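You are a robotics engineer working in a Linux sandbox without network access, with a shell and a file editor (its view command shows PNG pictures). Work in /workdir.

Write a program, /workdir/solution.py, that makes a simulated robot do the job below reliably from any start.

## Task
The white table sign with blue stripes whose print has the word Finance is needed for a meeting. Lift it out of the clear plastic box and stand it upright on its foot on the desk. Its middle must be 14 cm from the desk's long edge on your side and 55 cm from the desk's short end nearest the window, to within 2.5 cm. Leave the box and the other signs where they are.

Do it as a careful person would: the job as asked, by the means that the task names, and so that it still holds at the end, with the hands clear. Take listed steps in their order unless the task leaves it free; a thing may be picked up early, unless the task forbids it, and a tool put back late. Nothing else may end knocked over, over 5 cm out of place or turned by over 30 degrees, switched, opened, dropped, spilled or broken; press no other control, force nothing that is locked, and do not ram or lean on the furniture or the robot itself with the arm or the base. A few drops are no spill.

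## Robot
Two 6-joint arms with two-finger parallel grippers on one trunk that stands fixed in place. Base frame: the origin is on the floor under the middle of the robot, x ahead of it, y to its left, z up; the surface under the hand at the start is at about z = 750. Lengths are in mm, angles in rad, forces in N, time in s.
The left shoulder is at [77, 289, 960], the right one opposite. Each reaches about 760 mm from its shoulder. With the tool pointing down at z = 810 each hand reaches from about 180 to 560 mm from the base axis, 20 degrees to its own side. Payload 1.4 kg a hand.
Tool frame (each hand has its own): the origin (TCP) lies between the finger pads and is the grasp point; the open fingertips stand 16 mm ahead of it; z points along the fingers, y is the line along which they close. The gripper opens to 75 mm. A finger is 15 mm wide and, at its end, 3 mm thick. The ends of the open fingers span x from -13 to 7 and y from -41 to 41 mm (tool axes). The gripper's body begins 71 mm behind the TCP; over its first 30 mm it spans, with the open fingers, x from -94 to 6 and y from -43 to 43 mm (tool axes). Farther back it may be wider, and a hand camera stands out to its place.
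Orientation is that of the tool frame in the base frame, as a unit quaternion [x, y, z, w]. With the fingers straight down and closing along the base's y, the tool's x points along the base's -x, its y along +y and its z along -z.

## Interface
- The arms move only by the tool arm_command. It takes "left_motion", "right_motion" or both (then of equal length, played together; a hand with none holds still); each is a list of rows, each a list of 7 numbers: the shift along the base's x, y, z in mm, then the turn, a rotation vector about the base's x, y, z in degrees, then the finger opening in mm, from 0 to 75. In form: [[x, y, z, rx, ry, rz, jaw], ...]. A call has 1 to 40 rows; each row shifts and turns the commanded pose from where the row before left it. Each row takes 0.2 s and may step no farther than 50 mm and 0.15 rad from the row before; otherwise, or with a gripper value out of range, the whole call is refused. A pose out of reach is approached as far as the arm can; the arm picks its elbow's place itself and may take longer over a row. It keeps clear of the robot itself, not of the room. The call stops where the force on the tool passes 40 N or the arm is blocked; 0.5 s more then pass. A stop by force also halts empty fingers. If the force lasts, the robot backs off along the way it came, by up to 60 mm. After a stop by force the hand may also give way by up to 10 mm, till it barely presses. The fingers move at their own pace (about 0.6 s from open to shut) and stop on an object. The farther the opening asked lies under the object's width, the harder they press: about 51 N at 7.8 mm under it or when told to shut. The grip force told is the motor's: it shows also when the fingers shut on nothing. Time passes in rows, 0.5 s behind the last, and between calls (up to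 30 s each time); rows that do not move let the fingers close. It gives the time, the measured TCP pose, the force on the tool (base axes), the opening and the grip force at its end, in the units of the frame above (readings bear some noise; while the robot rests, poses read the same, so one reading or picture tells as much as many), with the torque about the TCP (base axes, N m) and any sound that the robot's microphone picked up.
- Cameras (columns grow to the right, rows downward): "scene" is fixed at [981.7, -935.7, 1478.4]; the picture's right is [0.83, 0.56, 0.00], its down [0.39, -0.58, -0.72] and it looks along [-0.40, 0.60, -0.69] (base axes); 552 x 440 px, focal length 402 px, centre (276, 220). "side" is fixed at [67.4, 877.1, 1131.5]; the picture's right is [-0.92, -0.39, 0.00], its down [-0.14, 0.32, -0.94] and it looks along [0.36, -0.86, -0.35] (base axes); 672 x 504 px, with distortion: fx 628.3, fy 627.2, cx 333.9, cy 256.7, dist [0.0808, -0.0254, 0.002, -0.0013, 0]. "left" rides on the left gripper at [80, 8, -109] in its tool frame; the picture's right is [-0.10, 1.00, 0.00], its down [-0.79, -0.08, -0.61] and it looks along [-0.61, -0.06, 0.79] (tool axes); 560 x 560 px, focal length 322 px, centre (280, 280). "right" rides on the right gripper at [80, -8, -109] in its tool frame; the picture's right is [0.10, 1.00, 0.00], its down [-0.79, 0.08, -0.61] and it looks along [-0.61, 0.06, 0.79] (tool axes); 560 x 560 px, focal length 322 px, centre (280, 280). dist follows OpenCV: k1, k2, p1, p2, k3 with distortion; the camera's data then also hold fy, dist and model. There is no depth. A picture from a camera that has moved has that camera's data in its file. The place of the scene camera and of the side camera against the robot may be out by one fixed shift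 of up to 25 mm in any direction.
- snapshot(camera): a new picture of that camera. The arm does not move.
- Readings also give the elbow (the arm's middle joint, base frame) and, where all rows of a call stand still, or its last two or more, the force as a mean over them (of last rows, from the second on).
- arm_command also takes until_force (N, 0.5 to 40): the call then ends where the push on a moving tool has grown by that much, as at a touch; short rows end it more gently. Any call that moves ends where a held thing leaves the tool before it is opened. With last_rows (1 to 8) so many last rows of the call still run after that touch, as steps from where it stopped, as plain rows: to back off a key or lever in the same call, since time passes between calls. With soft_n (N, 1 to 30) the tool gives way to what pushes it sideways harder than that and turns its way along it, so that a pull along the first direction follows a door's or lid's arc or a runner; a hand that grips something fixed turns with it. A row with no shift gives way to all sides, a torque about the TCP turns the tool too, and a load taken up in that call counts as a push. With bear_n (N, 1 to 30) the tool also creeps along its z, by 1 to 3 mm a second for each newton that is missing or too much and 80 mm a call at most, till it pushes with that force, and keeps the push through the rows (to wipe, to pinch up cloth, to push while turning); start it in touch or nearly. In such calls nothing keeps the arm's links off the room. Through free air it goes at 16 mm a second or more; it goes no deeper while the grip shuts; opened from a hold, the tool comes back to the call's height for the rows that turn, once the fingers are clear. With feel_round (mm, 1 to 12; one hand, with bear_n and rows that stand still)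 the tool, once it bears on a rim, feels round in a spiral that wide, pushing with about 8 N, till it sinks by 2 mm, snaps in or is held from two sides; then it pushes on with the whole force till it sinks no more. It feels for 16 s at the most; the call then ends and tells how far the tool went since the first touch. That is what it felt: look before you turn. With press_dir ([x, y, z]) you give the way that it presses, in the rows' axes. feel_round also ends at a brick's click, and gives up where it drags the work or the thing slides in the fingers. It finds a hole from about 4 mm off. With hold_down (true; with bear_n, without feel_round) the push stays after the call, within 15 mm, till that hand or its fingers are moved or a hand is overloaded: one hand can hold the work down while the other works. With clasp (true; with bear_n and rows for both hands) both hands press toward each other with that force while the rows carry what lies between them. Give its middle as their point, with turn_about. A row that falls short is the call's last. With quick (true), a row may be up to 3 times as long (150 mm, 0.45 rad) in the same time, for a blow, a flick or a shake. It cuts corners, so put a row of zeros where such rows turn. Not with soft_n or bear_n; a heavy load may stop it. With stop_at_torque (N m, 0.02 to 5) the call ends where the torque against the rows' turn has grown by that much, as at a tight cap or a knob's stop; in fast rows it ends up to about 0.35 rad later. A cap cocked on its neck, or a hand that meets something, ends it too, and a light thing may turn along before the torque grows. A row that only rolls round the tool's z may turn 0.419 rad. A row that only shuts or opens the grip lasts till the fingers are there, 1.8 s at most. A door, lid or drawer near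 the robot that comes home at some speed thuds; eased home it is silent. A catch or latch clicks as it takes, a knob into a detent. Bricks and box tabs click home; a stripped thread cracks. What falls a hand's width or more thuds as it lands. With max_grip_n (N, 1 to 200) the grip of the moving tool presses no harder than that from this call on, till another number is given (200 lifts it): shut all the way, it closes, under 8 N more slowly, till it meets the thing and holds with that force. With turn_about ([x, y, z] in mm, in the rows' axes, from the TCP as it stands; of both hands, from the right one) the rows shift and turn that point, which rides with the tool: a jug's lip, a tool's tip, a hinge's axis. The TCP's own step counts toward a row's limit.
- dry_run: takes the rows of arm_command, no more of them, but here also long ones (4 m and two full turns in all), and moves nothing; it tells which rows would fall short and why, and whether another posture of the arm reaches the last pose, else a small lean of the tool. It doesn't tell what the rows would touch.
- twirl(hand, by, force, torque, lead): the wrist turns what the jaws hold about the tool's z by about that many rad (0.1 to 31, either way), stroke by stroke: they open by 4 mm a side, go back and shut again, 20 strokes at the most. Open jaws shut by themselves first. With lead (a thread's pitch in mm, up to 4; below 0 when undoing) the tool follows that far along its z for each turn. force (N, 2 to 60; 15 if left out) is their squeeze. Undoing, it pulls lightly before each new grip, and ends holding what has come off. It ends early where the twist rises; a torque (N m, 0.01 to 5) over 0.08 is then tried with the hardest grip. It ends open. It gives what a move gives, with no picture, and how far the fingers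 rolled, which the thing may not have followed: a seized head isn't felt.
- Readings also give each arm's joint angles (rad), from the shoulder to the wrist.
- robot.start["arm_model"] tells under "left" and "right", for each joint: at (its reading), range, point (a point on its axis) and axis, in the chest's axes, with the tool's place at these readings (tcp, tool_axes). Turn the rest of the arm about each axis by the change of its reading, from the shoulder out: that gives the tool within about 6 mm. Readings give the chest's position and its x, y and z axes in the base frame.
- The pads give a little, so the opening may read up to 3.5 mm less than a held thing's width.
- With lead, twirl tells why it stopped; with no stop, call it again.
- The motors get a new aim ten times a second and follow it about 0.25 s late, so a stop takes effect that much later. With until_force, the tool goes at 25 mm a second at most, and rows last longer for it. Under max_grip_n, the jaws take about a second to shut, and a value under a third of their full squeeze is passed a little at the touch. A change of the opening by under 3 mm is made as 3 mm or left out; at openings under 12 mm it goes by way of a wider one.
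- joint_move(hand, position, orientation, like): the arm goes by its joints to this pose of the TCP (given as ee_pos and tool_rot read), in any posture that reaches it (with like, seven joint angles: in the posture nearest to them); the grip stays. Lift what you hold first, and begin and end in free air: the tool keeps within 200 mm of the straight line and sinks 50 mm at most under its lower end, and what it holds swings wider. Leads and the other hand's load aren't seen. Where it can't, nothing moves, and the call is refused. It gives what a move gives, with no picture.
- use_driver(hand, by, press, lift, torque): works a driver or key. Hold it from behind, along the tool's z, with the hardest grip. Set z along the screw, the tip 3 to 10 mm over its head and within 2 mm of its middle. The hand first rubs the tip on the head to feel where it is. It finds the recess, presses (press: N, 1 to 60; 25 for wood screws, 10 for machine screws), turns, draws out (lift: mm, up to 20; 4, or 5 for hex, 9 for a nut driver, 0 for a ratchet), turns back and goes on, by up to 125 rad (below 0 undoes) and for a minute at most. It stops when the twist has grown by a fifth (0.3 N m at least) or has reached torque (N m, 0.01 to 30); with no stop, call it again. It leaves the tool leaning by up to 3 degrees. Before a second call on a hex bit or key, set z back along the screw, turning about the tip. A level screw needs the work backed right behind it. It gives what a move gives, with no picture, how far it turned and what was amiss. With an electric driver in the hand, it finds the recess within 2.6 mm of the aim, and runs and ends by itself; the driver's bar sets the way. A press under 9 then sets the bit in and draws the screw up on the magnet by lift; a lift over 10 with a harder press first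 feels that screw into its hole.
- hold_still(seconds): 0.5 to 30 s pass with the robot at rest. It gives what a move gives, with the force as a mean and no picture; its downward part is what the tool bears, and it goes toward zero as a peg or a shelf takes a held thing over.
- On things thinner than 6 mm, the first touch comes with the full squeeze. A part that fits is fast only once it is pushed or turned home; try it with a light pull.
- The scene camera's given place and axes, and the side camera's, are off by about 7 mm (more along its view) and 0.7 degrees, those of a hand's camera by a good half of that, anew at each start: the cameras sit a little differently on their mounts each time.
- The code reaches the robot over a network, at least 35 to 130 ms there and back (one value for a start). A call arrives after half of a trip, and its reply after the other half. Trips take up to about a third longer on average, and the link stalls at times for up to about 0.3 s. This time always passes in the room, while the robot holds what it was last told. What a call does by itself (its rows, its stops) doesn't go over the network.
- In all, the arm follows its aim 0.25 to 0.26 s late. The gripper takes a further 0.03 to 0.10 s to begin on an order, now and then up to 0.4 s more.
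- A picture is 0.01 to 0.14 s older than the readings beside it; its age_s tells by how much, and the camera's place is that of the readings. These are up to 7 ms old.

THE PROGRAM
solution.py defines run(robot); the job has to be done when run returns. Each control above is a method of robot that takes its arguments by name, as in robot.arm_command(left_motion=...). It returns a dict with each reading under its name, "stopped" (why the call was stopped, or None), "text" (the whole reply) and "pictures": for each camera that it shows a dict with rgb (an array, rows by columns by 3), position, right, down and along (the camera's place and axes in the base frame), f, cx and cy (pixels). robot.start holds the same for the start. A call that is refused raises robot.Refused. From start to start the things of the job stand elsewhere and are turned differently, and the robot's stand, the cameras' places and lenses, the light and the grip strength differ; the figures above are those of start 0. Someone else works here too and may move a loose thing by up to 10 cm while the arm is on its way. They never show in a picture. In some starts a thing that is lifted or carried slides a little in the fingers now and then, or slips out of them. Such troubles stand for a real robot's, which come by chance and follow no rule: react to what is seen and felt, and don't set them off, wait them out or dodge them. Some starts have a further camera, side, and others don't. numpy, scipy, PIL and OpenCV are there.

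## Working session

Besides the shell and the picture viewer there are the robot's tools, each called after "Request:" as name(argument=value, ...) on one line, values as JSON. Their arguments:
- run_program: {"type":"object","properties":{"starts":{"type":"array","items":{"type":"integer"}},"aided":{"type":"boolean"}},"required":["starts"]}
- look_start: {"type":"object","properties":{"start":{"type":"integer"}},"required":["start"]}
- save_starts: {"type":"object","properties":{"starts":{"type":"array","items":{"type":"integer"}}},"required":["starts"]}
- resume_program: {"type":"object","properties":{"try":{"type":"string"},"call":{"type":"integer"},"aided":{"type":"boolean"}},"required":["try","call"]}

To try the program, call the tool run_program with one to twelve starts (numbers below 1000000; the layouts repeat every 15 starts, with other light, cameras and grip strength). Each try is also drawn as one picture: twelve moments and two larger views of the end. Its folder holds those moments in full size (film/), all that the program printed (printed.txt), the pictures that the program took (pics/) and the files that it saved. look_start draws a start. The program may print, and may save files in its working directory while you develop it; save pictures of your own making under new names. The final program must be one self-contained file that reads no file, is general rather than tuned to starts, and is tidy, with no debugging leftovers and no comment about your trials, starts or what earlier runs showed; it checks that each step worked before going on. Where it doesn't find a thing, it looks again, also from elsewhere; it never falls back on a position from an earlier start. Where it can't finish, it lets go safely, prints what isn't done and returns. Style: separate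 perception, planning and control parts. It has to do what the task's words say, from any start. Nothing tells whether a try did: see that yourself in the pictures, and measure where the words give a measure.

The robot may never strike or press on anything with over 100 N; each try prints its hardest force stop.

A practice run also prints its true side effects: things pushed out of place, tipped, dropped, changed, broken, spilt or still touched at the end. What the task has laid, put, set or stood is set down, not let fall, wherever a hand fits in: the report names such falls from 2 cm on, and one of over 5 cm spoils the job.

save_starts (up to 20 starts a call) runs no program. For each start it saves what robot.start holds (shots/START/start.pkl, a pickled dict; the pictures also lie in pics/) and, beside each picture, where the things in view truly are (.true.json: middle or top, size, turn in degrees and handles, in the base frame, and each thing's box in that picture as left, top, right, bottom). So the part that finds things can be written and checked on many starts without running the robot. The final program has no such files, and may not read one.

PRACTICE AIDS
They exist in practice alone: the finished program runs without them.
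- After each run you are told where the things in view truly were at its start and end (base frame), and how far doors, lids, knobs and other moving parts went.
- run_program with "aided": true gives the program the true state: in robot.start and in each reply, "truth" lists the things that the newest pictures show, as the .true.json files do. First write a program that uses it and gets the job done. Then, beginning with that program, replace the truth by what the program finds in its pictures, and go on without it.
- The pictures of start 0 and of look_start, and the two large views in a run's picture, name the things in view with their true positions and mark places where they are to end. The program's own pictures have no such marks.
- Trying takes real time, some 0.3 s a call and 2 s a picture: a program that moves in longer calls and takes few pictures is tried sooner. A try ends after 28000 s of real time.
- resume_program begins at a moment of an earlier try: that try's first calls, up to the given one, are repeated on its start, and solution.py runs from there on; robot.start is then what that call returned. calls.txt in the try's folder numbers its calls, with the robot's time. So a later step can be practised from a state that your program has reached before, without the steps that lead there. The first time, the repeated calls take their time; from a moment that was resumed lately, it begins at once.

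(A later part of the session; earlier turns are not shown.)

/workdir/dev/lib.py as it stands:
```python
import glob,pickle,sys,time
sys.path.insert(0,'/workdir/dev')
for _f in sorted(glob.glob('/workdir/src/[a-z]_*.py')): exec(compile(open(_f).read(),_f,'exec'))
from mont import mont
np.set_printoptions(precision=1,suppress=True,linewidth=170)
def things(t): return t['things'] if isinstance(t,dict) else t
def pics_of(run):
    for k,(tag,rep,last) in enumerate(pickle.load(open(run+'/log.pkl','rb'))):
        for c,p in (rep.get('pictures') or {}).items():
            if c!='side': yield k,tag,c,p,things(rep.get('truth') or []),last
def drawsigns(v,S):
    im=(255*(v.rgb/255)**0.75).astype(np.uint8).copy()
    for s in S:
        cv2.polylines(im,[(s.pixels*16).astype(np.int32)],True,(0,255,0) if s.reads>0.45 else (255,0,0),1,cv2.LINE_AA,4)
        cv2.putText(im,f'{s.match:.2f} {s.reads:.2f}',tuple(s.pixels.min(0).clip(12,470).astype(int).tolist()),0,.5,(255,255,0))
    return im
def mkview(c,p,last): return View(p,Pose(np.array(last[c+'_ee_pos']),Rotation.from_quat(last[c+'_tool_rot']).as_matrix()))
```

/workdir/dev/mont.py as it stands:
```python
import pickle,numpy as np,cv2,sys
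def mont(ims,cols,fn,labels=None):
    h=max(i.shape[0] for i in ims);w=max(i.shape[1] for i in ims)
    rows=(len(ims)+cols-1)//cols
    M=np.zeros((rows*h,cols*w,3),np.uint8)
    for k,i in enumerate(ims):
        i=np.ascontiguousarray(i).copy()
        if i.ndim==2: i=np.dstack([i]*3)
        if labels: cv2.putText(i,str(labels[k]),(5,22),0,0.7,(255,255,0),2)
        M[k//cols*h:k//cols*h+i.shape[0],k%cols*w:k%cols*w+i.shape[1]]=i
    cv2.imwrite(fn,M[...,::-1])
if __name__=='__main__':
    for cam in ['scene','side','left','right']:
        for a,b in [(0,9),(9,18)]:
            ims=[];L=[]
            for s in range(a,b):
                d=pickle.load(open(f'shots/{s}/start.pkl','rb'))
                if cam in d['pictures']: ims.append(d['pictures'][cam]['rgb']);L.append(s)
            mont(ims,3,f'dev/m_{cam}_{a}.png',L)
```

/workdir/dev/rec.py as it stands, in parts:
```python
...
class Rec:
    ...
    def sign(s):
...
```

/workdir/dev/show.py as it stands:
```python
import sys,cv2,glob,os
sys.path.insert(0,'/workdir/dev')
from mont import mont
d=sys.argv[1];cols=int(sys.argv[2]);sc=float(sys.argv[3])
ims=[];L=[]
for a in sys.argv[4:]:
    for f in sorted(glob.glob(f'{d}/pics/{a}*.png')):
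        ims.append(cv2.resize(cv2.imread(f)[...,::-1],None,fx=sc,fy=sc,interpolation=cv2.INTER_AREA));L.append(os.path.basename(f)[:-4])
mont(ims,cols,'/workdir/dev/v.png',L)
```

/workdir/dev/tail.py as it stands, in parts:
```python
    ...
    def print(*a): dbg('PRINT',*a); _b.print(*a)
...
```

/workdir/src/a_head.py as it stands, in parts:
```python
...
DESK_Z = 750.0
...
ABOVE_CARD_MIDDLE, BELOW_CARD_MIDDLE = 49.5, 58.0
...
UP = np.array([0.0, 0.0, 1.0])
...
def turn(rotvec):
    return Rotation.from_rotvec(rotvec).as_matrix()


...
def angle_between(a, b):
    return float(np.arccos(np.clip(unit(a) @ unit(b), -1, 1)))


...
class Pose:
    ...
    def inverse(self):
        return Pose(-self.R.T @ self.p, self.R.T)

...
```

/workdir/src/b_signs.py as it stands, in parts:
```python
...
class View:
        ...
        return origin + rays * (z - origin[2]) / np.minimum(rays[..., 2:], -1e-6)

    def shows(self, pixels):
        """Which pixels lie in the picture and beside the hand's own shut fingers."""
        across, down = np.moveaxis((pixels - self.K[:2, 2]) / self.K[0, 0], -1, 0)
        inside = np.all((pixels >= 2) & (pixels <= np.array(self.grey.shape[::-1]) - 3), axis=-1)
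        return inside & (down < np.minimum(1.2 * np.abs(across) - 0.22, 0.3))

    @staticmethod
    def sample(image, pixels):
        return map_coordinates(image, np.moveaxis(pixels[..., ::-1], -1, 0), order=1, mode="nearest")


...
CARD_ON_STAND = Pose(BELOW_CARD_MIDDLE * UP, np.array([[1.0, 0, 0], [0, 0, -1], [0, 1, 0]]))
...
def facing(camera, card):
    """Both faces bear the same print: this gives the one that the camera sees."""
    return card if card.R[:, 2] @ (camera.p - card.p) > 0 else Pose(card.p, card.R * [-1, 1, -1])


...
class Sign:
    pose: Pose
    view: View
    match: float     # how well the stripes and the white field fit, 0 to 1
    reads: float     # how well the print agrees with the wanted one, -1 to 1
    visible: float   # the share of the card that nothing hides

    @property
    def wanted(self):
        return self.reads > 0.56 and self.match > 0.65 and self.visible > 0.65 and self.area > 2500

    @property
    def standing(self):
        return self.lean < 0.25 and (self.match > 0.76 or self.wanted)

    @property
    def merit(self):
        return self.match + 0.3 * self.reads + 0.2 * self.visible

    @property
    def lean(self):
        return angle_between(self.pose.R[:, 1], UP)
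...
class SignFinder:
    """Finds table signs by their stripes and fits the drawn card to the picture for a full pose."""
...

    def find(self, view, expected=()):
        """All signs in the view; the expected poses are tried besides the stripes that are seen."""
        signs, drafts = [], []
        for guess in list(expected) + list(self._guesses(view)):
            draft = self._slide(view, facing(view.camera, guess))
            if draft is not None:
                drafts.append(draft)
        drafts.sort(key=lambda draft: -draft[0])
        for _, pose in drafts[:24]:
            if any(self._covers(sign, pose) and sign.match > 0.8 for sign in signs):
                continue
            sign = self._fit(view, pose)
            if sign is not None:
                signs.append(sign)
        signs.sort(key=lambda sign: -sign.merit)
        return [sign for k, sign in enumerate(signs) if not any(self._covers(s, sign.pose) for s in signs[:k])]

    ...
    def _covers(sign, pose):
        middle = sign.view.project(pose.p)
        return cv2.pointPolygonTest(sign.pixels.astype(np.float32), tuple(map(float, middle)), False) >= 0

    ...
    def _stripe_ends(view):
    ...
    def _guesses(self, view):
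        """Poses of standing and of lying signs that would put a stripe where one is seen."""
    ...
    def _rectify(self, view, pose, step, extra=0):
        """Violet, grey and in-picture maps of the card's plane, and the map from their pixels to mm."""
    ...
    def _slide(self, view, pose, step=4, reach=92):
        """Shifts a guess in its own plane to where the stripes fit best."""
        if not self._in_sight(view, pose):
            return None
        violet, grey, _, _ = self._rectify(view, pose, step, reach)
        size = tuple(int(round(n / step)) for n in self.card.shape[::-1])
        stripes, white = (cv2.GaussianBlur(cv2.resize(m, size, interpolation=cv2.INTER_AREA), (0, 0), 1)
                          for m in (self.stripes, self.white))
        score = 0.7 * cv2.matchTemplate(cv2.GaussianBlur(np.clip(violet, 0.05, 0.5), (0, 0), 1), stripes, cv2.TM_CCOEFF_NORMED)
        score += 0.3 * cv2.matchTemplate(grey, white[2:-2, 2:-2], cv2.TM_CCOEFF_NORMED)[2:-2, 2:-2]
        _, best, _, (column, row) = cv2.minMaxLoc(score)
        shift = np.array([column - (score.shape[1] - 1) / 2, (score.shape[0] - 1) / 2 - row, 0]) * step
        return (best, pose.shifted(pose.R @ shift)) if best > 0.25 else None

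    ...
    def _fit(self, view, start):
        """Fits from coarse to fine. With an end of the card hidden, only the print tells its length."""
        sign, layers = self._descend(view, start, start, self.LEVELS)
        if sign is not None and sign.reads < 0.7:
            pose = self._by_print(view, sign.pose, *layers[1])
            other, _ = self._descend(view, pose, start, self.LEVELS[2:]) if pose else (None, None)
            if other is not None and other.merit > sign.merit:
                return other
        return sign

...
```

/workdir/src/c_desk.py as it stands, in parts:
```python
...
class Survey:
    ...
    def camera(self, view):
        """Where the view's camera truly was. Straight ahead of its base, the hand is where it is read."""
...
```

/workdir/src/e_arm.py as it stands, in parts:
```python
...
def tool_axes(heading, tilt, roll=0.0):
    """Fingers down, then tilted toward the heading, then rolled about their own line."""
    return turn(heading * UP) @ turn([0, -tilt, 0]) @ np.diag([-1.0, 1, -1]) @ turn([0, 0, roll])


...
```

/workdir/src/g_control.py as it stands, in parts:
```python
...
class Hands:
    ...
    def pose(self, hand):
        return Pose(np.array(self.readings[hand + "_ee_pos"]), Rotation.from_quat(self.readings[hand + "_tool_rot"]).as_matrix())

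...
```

```bash
cd /workdir; grep -v "snapshot\|sweep .* t \|sweep/\|>> find" runs/010_start1/dbg.txt | sed 's/_body\///; s/run\///; s/move_sign\///; s/g\///; s/others.*//; s/up\[0. 0.\]//g' | cut -c1-170 | tail -n +34 | head -n 62; python dev/show.py runs/010_start1 4 0.7 02 03 04; ls runs/010_start1/pics | grep png | tr '\n' ' '
```

```text
 49 raise_hands/straight l t 73.9 n 7 d [  0.    0.  159.4] at [ 306.6 -168.  1029.8] F [-2.3, 5.7, -3.6] w 49.8   | S [ 342. -190.  804.] y-53 t0 foot750
    >> look_round goal [ 343.4 -200.6  750. ] sign [ 345.6 -184.   751.3] h-51  box [523.4 235.  750. ] h2  
 64 look_closely/travel r t 99.4 n 14 d [ 69.5 321.9 -52.5] at [ 255.1 -159.8  988.1] F [1.8, 1.2, 0.5] w 0.0   | S [ 342. -190.  804.] y-53 t0 foot750
    >> look_closely [ 347.  -173.8  749.9] h-49  err [-0.4  3.2  0. ]
    >> plan_grip off -0 depth 58 tilt 0
    >> plan_place [ 344.8 -190.4  750. ] h-52 
 66 take/travel r t 103.4 n 10 d [ 91.9 -14.  -73.7] at [ 345.3 -175.6  913.6] F [-5.6, -2.2, -1.2] w 62.4   | S [ 342. -190.  804.] y-53 t0 foot750
 68 take/straight r t 106.1 n 6 d [  1.7   1.8 -44.2] at [ 352.2 -171.3  872.9] F [-1.0, 0.3, 1.4] w 62.4   | S [ 342. -190.  804.] y-53 t0 foot750
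 69 take/straight r t 108.4 n 5 d [ -5.2  -2.5 -38.5] at [ 345.2 -174.8  834.6] F [-0.8, 1.0, 2.8] w 62.4   | S [ 342. -190.  804.] y-53 t0 foot750
 70 take/straight r t 110.2 n 3 d [  1.8   1.  -25.2] at [ 347.6 -174.8  810.1] F [-0.2, -0.1, 2.9] w 62.4   | S [ 342. -190.  804.] y-53 t0 foot750
 71 take/straight r t 111.5 n 3 d [ -0.6   1.  -10.7] at [ 348.8 -173.   798.9] F [-0.2, -0.3, 2.2] w 62.4   | S [ 342. -190.  804.] y-53 t0 foot750
 72 take/set_jaw r t 113.1 n 3 d [0. 0. 0.] at [ 345.6 -174.2  797.2] F [-0.7, 0.8, 1.1] w 3.6   | S [ 349. -184.  804.] y-53 t0 foot750
 73 carry/straight r t 114.3 n 3 d [0. 0. 9.] at [ 344.2 -174.1  798.2] F [0.5, -0.6, -3.6] w 3.6   | S [ 349. -184.  804.] y-53 t0 foot750
 74 carry/straight r t 115.5 n 3 d [ 1.4 -0.1 29. ] at [ 343.8 -175.   826.1] F [0.8, -0.4, -2.7] w 3.6   | S [ 348. -184.  832.] y-53 t1 foot777
 75 carry/straight r t 116.7 n 3 d [ -0.4 -15.7   1.2] at [ 345.  -189.8  829.5] F [2.8, 1.6, -2.6] w 3.6   | S [ 348. -197.  835.] y-55 t0 foot781
 76 set_down/lower_to_touch/nudge r t 117.7 n 2 d [ 0.  0. -5.] at [ 344.7 -189.9  827.3] F [2.2, 0.7, -1.7] w 3.6   | S [ 348. -197.  833.] y-55 t1 foot778
 77 set_down/lower_to_touch/nudge r t 118.7 n 2 d [ 0.  0. -5.] at [ 346.7 -189.   825.3] F [1.1, 0.7, -0.6] w 3.6   | S [ 350. -197.  831.] y-55 t1 foot776
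 78 set_down/lower_to_touch/nudge r t 119.7 n 2 d [ 0.  0. -5.] at [ 346.5 -189.4  821.7] F [0.1, 0.5, -0.1] w 3.6   | S [ 350. -197.  828.] y-55 t1 foot772
 79 set_down/lower_to_touch/nudge r t 120.7 n 2 d [ 0.  0. -5.] at [ 345.8 -189.4  816.3] F [-0.3, 1.0, 0.8] w 3.6   | S [ 349. -197.  823.] y-55 t1 foot767
 80 set_down/lower_to_touch/nudge r t 121.7 n 2 d [ 0.  0. -5.] at [ 346.1 -189.5  811.2] F [-0.1, 0.9, -0.3] w 3.6   | S [ 349. -197.  817.] y-55 t1 foot762
 81 set_down/lower_to_touch/nudge r t 122.7 n 2 d [ 0.  0. -5.] at [ 346.2 -189.3  805.4] F [-0.8, 1.7, -0.6] w 3.6   | S [ 349. -197.  812.] y-55 t1 foot756
 82 set_down/lower_to_touch/nudge r t 123.7 n 2 d [ 0.  0. -5.] at [ 346.7 -189.   801.6] F [-0.5, -0.3, -0.3] w 3.6   | S [ 350. -197.  808.] y-55 t1 foot752
 83 set_down/lower_to_touch/nudge r t 124.7 n 2 d [ 0.  0. -5.] at [ 346.8 -188.5  798.8] F [1.2, 0.0, 2.7] w 3.6   | S [ 350. -196.  805.] y-55 t1 foot750
 84 set_down/lower_to_touch/nudge r t 125.7 n 2 d [0.  0.  4.3] at [ 346.7 -188.6  799.2] F [2.8, 1.1, -0.4] w 3.6   | S [ 350. -196.  805.] y-55 t1 foot750
    >> lower_to_touch True
 85 set_down/set_jaw r t 127.2 n 3 d [0. 0. 0.] at [ 346.  -188.5  799.2] F [0.9, 0.5, -0.2] w 50.4   | S [ 351. -196.  804.] y-56 t0 foot750
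 86 raise_hands/straight r t 129.8 n 10 d [  0.    0.  220.8] at [ 344.3 -191.4 1015.3] F [-2.1, 0.0, -2.9] w 50.4   | S [ 351. -196.  804.] y-56 t0 foot750
    >> look_round goal [ 342.7 -197.7  750. ] sign [ 353.9 -188.6  751.4] h-53  box [523.4 232.  750. ] h2  
101 look_closely/travel r t 154.6 n 14 d [ 77.1 321.7 -56.2] at [ 263.3 -157.6  985. ] F [1.6, 2.0, 1.4] w 0.0   | S [ 351. -196.  804.] y-56 t0 foot750
    >> look_closely [ 356.  -180.4  750.1] h-52  err [-0.4  3.1  0. ]
    >> plan_grip off -0 depth 58 tilt 0
    >> plan_place [ 344.7 -189.4  750. ] h-52 
103 take/travel r t 159.0 n 10 d [ 92.7 -22.8 -70.4] at [ 354.7 -183.7  917.1] F [-3.7, 0.7, -1.0] w 61.8   | S [ 351. -196.  804.] y-56 t0 foot750
105 take/straight r t 161.8 n 6 d [  1.3   3.3 -47.5] at [ 358.4 -179.3  873.8] F [-0.4, -0.8, 1.3] w 61.8   | S [ 351. -196.  804.] y-56 t0 foot750
106 take/straight r t 164.2 n 5 d [ -2.4  -1.1 -39.2] at [ 358.1 -179.5  835. ] F [-0.3, 0.0, 1.5] w 61.8   | S [ 351. -196.  804.] y-56 t0 foot750
107 take/straight r t 166.0 n 3 d [ -2.1  -0.9 -25.4] at [ 357.4 -179.7  809.9] F [0.2, 1.6, 2.1] w 61.8   | S [ 351. -196.  804.] y-56 t0 foot750
108 take/straight r t 167.2 n 3 d [ -1.4  -0.7 -10.3] at [ 355.6 -180.9  798.3] F [-0.2, 0.4, 1.5] w 61.8   | S [ 351. -196.  804.] y-56 t0 foot750
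109 take/set_jaw r t 168.8 n 3 d [0. 0. 0.] at [ 354.1 -181.4  798.1] F [-0.3, 0.2, 1.3] w 3.6   | S [ 358. -191.  804.] y-56 t0 foot750
110 carry/straight r t 170.1 n 3 d [0. 0. 9.] at [ 352.3 -181.2  798.8] F [2.8, 0.9, -2.9] w 3.6   | S [ 357. -191.  804.] y-56 t0 foot750
111 carry/straight r t 171.2 n 3 d [ 1.8 -0.2 29.3] at [ 348.8 -182.2  825.3] F [-0.5, -1.3, -3.7] w 3.6   | S [ 354. -192.  830.] y-56 t1 foot775
112 carry/straight r t 172.4 n 3 d [-6.  -8.3  2.7] at [ 347.5 -190.8  831.2] F [4.5, 1.8, -2.4] w 3.6   | S [ 351. -200.  836.] y-56 t0 foot781
113 set_down/lower_to_touch/nudge r t 173.5 n 2 d [ 0.  0. -5.] at [ 347.  -191.2  828.3] F [2.3, -0.5, -1.7] w 3.6   | S [ 351. -200.  833.] y-56 t1 foot779
114 set_down/lower_to_touch/nudge r t 174.5 n 2 d [ 0.  0. -5.] at [ 348.7 -190.5  826. ] F [1.2, 0.5, -0.2] w 3.6   | S [ 353. -200.  831.] y-56 t1 foot776
115 set_down/lower_to_touch/nudge r t 175.4 n 2 d [ 0.  0. -5.] at [ 348.4 -190.5  822.1] F [-0.2, -0.4, 0.5] w 3.6   | S [ 353. -200.  828.] y-56 t2 foot772
116 set_down/lower_to_touch/nudge r t 176.4 n 2 d [ 0.  0. -5.] at [ 348.5 -190.6  817.2] F [0.7, 1.2, 0.7] w 3.6   | S [ 353. -200.  822.] y-56 t2 foot767
117 set_down/lower_to_touch/nudge r t 177.4 n 2 d [ 0.  0. -5.] at [ 348.5 -190.5  812.6] F [-0.3, 0.6, 1.6] w 3.6   | S [ 353. -200.  818.] y-56 t2 foot762
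118 set_down/lower_to_touch/nudge r t 178.4 n 2 d [ 0.  0. -5.] at [ 348.4 -190.4  807.9] F [0.1, -0.4, -0.2] w 3.6   | S [ 353. -200.  813.] y-56 t2 foot758
119 set_down/lower_to_touch/nudge r t 179.4 n 2 d [ 0.  0. -5.] at [ 348.5 -190.2  802.7] F [-0.5, 0.6, -0.5] w 3.6   | S [ 353. -200.  808.] y-56 t2 foot752
120 set_down/lower_to_touch/nudge r t 180.4 n 2 d [ 0.  0. -5.] at [ 348.7 -190.1  799.6] F [-3.8, -0.5, 3.6] w 3.6   | S [ 353. -200.  805.] y-56 t2 foot750
121 set_down/lower_to_touch/nudge r t 181.5 n 2 d [0.  0.  3.4] at [ 348.2 -189.9  800. ] F [-1.8, -0.3, -0.3] w 3.6   | S [ 353. -200.  805.] y-56 t2 foot750
    >> lower_to_touch True
122 set_down/set_jaw r t 183.1 n 3 d [0. 0. 0.] at [ 347.3 -190.1  800.2] F [-1.4, 0.4, 0.6] w 50.4   | S [ 354. -199.  804.] y-56 t0 foot750
123 raise_hands/straight r t 185.7 n 10 d [  0.    0.  219.8] at [ 349.  -191.3 1014.8] F [-0.6, -0.7, -3.1] w 50.4   | S [ 354. -199.  804.] y-56 t0 foot750
    >> look_round goal [ 342.6 -199.   750. ] sign [ 357.5 -191.7  750.7] h-54  box [523.4 232.  750. ] h2  
138 look_closely/travel r t 210.9 n 14 d [ 81.7 315.7 -58. ] at [ 266.8 -162.9  985.8] F [3.1, 1.5, 1.7] w 0.0   | S [ 354. -199.  804.] y-56 t0 foot750
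    >> look_closely [ 358.4 -183.5  750.2] h-52  err [-0.3  3.2  0. ]
    >> plan_grip off -0 depth 58 tilt 0
    >> plan_place [ 343.4 -190.7  750. ] h-52 
140 take/travel r t 215.1 n 10 d [ 91.5 -20.6 -71.1] at [ 356.6 -184.2  915.3] F [-3.5, -0.3, -0.8] w 62.4   | S [ 354. -199.  804.] y-56 t0 foot750
142 take/straight r t 217.9 n 6 d [  1.8   0.7 -45.6] at [ 360.7 -184.5  874. ] F [-0.5, 1.1, 1.4] w 62.4   | S [ 354. -199.  804.] y-56 t0 foot750
143 take/straight r t 220.2 n 5 d [ -2.3   1.  -39.3] at [ 359.4 -183.6  833. ] F [0.1, 1.0, 1.4] w 62.4   | S [ 354. -199.  804.] y-56 t0 foot750
144 take/straight r t 221.9 n 3 d [ -1.    0.1 -23.3] at [ 357.1 -183.4  811.2] F [-0.2, 0.9, 1.7] w 62.4   | S [ 354. -199.  804.] y-56 t0 foot750
000_left.png 000_right.png 000_scene.png 000_side.png 005_left.png 007_left.png 010_right.png 012_right.png 014_right.png 017_right.png 019_right.png 022_left.png 024_left.png 039_right.png 041_right.png 044_right.png 047_right.png 050_right.png 052_right.png 064_left.png 066_left.png 069_right.png 071_right.png 073_right.png 076_right.png 078_right.png 081_right.png 083_right.png 108_left.png 111_left.png 113_right.png 116_right.png 118_right.png 120_right.png 122_right.png 125_right.png 127_right.png 151_left.png 153_left.png 156_right.png 158_right.png 160_right.png 162_right.png 164_right.png 167_right.png 169_right.png 192_left.png 194_left.png 197_right.png 199_right.png 201_right.png 203_right.png 205_right.png 
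```

View /workdir/dev/v.png

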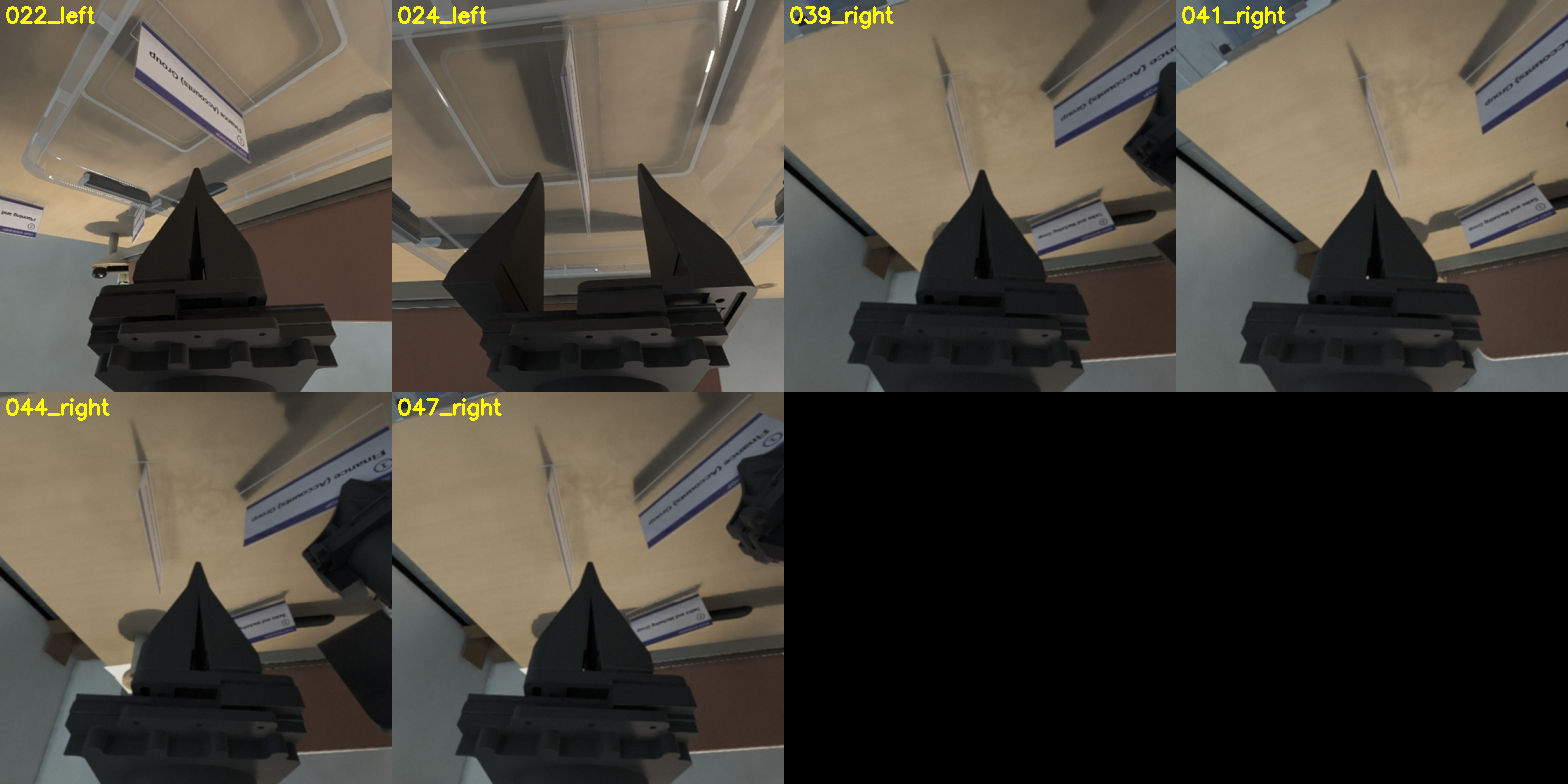

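```bash
cd /workdir/dev; cat > t_h.py <<'E'
from lib import *
F=SignFinder();ims=[];Lb=[]
for k,tag,c,p,T,last in pics_of('../runs/010_start1'):
    if k not in (31,38,40): continue
    v=mkview(c,p,last)
    print(k,[ (e.round().astype(int).ravel().tolist()) for e in F._stripe_ends(v)][:8])
    D=sorted([d for d in (F._slide(v,facing(v.camera,g)) for g in F._guesses(v)) if d],key=lambda d:-d[0])
    for sc,po in D[:7]:
        s=F._fit(v,po); print('  ',round(sc,2),po.p,np.degrees(angle_between(po.R[:,1],UP)).round(),'->',s and (s.pose.p,round(np.degrees(s.lean)),round(s.match,2),round(s.reads,2),round(s.visible,2)))
    ims+= [drawsigns(v,F.find(v))[:330,230:],np.dstack([np.clip(v.violet*400+60,0,255)]*3).astype(np.uint8)[:330,230:]];Lb+=[str(k),'']
mont(ims,4,'v.png',Lb)
E
python t_h.py
```

```text
31 [[558, 35, 393, 150], [532, 125, 391, 203], [558, 35, 447, 112], [471, 323, 364, 361], [449, 287, 356, 324], [423, 297, 357, 324], [515, 135, 454, 169], [423, 341, 365, 361]]
   0.89 [ 741.4 -200.4  810.2] 0.0 -> (array([ 721.5, -194.9,  817.2]), 6, 0.95, 0.23, 1.0)
   0.89 [ 732.6 -198.2  813.1] 0.0 -> (array([ 721.5, -194.9,  817.2]), 6, 0.95, 0.23, 1.0)
   0.89 [ 742.6 -200.4  810.2] 0.0 -> (array([ 721.5, -194.9,  817.2]), 6, 0.95, 0.23, 1.0)
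   0.88 [ 706.4 -201.8  825.2] 0.0 -> (array([ 721.5, -194.9,  817.2]), 6, 0.95, 0.23, 1.0)
   0.86 [ 725.1 -192.9  814.2] 0.0 -> (array([ 721.5, -194.9,  817.2]), 6, 0.95, 0.23, 1.0)
   0.76 [1133.8 -158.3  635.1] 0.0 -> (array([1099.2, -154.8,  652. ]), 14, 0.73, -0.03, 1.0)
   0.74 [ 765.  -176.9  777.9] 103.0 -> (array([ 771.7, -174.3,  781.8]), 133, 0.7, -0.07, 1.0)
38 [[525, 32, 357, 173], [525, 32, 387, 148], [492, 125, 368, 217], [455, 327, 359, 360], [435, 291, 343, 326], [525, 33, 451, 94], [477, 137, 412, 184], [407, 301, 344, 325]]
   0.88 [ 735.1 -187.6  810.2] 0.0 -> (array([ 790.4, -188.1,  783.6]), 14, 0.93, 0.3, 0.97)
   0.88 [ 736.2 -187.2  810.2] 0.0 -> (array([ 790.4, -188.1,  783.6]), 14, 0.93, 0.3, 0.97)
   0.87 [ 726.3 -191.9  816. ] 0.0 -> (array([ 790.5, -188.1,  783.5]), 14, 0.93, 0.3, 0.97)
   0.84 [ 762.2 -176.5  795.6] 0.0 -> (array([ 790.6, -188.1,  783.5]), 14, 0.93, 0.3, 0.97)
   0.83 [ 726.6 -191.2  814.2] 0.0 -> (array([ 790.6, -188. ,  783.5]), 14, 0.93, 0.3, 0.97)
   0.83 [ 421.  -203.5  748.9] 103.0 -> (array([ 477.6, -152.6,  639. ]), 83, 0.81, 0.19, 1.0)
   0.82 [ 412.5 -210.5  764. ] 103.0 -> (array([ 473.7, -156.4,  646.9]), 84, 0.81, 0.21, 1.0)
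40 [[551, 1, 405, 154], [551, 1, 411, 149], [559, 77, 427, 196], [534, 301, 419, 350], [504, 264, 405, 312], [551, 0, 483, 73], [548, 86, 487, 142], [479, 324, 419, 350]]
   0.9 [ 716.6 -206.4  810.2] 0.0 -> (array([ 717.3, -202.7,  808.4]), 7, 0.95, 0.22, 1.0)
   0.9 [ 717.3 -209.1  810.2] 0.0 -> (array([ 717.3, -202.7,  808.4]), 6, 0.95, 0.22, 1.0)
   0.9 [ 706.8 -208.1  814.3] 0.0 -> (array([ 717.3, -202.7,  808.4]), 6, 0.95, 0.22, 1.0)
   0.88 [ 731.8 -204.3  800.9] 0.0 -> (array([ 717.3, -202.7,  808.4]), 7, 0.95, 0.22, 1.0)
   0.78 [ 403.3 -213.9  764. ] 103.0 -> (array([ 448.3, -159.1,  663.6]), 84, 0.79, 0.08, 0.98)
   0.77 [ 403.9 -213.9  764. ] 103.0 -> (array([ 448.5, -159.1,  663.5]), 84, 0.79, 0.07, 0.98)
   0.76 [ 415.6 -206.   744. ] 103.0 -> (array([ 448.5, -158.8,  663.2]), 84, 0.79, 0.08, 0.98)
```

View /workdir/dev/v.png

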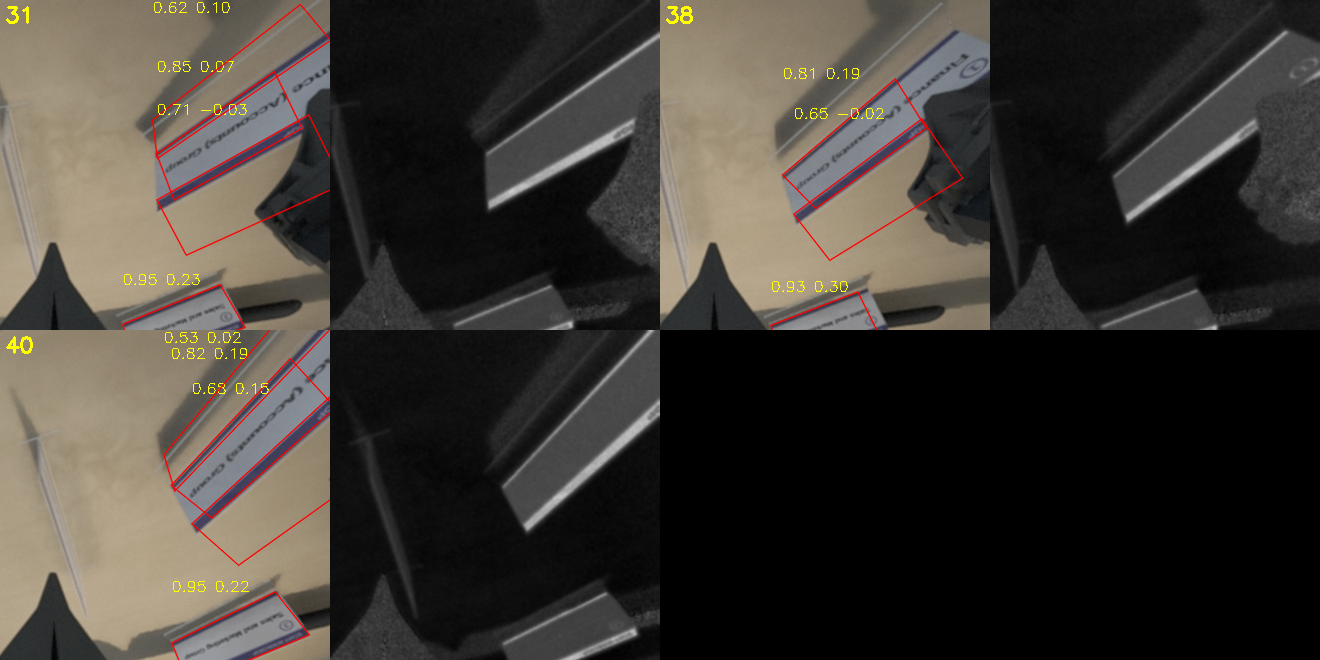

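```bash
cd /workdir; python - <<'E'
s=open('src/b_signs.py').read()
old=s[s.index("    def find(self, view, expected=()):"):s.index("    @staticmethod\n    def _covers")]
new='''    def find(self, view, expected=None):
        """All signs in the view that stand or lie on the desk, beginning with a card that is expected."""
        signs = [] if expected is None else [self.follow(view, [expected])]
        signs = [sign for sign in signs if sign is not None]
        for pose in self._drafts(view, self._guesses(view))[:24]:
            if not any(self._covers(sign, pose) and sign.match > 0.85 and (sign.standing or sign.wanted) for sign in signs):
                signs += [sign for sign in [self._fit(view, pose)] if sign is not None and sign.at_desk_level]
        signs.sort(key=lambda sign: -sign.merit)
        return [sign for k, sign in enumerate(signs) if not any(self._covers(s, sign.pose) for s in signs[:k])]

    def follow(self, view, guesses):
        """The best fit near the guessed poses of one card, or None."""
        fits = [self._fit(view, pose) for pose in self._drafts(view, guesses)[:4]]
        return max((sign for sign in fits if sign is not None), key=lambda sign: sign.merit, default=None)

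    def _drafts(self, view, guesses):
        drafts = [self._slide(view, facing(view.camera, guess)) for guess in guesses]
        return [pose for _, pose in sorted(filter(None, drafts), key=lambda draft: -draft[0])]

'''
s=s.replace(old,new)
s=s.replace('''    @property
    def merit(self):''','''    @property
    def at_desk_level(self):
        height = 12 + (BELOW_CARD_MIDDLE - 12) * max(0.0, self.pose.R[2, 1])
        return abs(self.pose.p[2] - DESK_Z - height) < 15 + 0.12 * np.linalg.norm(self.pose.p - self.view.camera.p)

    @property
    def merit(self):''')
s=s.replace("if other is not None and other.merit > sign.merit:","if other is not None and other.reads > 0.55 and other.merit > sign.merit:")
s=s.replace('''        score += 0.3 * cv2.matchTemplate(grey, white''','''        grey = np.maximum(grey, 0.6 * np.percentile(grey, 90))
        score += 0.3 * cv2.matchTemplate(grey, white''')
open('src/b_signs.py','w').write(s)
E
cd dev; cat > t_h.py <<'E'
from lib import *
F=SignFinder();ims=[];Lb=[]
grip=Pose(np.array([-55,0,107.5-55]),tool_axes(0,np.radians(15)))
for k,tag,c,p,T,last in pics_of('../runs/010_start1'):
    if 'held' not in tag: continue
    v=mkview(c,p,last)
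    e=Pose(np.array(last['left_ee_pos']),Rotation.from_quat(last['left_tool_rot']).as_matrix())@grip.inverse()
    G=[e@Pose(np.array([0,o,-25]),turn([0,pitch,0]))@CARD_ON_STAND for o in(-25,0,25) for pitch in (-.1,0.05,.2,.35)]
    t=time.time();s=F.follow(v,G)
    print(k,f'{time.time()-t:.1f}',s and (s.pose.p,round(np.degrees(s.lean)),round(s.match,2),round(s.reads,2),round(s.visible,2)),[(t['centre'],t['tilt']) for t in T if t['name']=='table sign' and t['centre'][0]<390])
E
python t_h.py;  python t_reg.py ../runs/009_* ../runs/008_* ../runs/005_* | cut -c1-900
```

```text
31 0.3 (array([ 337.7, -183.6,  829.7]), 12, 0.95, 0.74, 0.75) [([337.0, -171.0, 833.0], 16)]
33 0.4 (array([ 333.2, -188.6,  824.4]), 12, 0.95, 0.67, 0.57) [([337.0, -171.0, 833.0], 16)]
35 0.2 (array([ 342.2, -180.2,  832.5]), 12, 0.94, 0.8, 0.88) [([337.0, -171.0, 833.0], 16)]
38 0.2 (array([ 347.3, -201.9,  817.9]), 3, 0.92, 0.83, 0.9) [([343.0, -189.0, 820.0], 1)]
40 0.2 (array([ 339.7, -207.1,  813.8]), 3, 0.95, 0.77, 0.73) [([343.0, -189.0, 820.0], 1)]
42 0.2 (array([ 349.8, -197.6,  820.5]), 3, 0.92, 0.85, 0.92) [([343.0, -189.0, 820.0], 1)]
fin 44 match>.76: 41 maxtime 1.0379002094268799
   [009_start3:4 m0.74 r-0.09 v0.9 a3300 l7] [008_start0:6 m0.66 r-0.09 v0.9 a3106 l8] [008_start0:16 m0.73 r0.63 v1.0 a7983 l1]
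oth 85 match>.76: 70 maxtime 1.0379002094268799
   [009_start1:3 m0.94 r0.39 v0.7 a4052 l1] [009_start1:4 m0.94 r0.43 v1.0 a1555 l4] [009_start1:16 m0.97 r0.72 v0.4 a3675 l3] [009_start4:16 m0.97 r0.71 v0.4 a3958 l3] [009_start6:8 m0.62 r0.40 v1.0 a2684 l0] [009_start6:16 m0.96 r0.73 v0.4 a3890 l2] [008_start0:6 m0.92 r0.54 v1.0 a2281 l5] [008_start0:8 m0.94 r0.38 v1.0 a5602 l3] [008_start0:18 m0.93 r0.42 v1.0 a5485 l3] [005_start1:3 m0.94 r0.39 v0.8 a4060 l1] [005_start1:31 m0.90 r0.39 v1.0 a6354 l5] [005_start2:31 m0.94 r0.39 v1.0 a7745 l7] [005_start2:36 m0.94 r0.39 v1.0 a7745 l7] [005_start8:31 m0.94 r0.44 v0.9 a4631 l1] [005_start8:36 m0.94 r0.44 v0.9 a4639 l1]
false 38 match>.76: 7 maxtime 1.0379002094268799
   [009_start1:10 m0.80 r0.30 v0.8 a5688 l32] [009_start1:10 m0.77 r-0.01 v0.4 a6155 l119] [009_start2:4 m0.84 r0.02 v1.0 a3162 l23] [009_start4:10 m0.81 r0.03 v0.9 a5245 l21] [008_start0:8 m0.73 r0.12 v0.9 a6288 l112] [005_start1:21 m0.92 r-0.00 v0.7 a2249 l4] [005_start1:32 m0.81 r-0.16 v0.6 a4007 l104] [005_start8:32 m0.78 r0.04 v0.7 a5035 l104]
```

```bash
cd /workdir/dev; cat > t_x.py <<'E'
from lib import *
F=SignFinder();ims=[];Lb=[]
for run,kk in(('009_start1',16),('009_start4',16),('009_start6',16),('008_start0',6)):
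  for k,tag,c,p,T,last in pics_of('../runs/'+run):
    if k!=kk: continue
    v=mkview(c,p,last)
    for s in F.find(v):
        if s.match>.85:
            vi,g,ins,grid=F._rectify(v,s.pose,.5);ims.append(np.dstack([g/g.max()*255]*3).astype(np.uint8));Lb.append(f'{s.pose.p} {s.reads:.2f}')
mont(ims,3,'v.png',Lb)
E
python t_x.py
```

```text
(no output)
```

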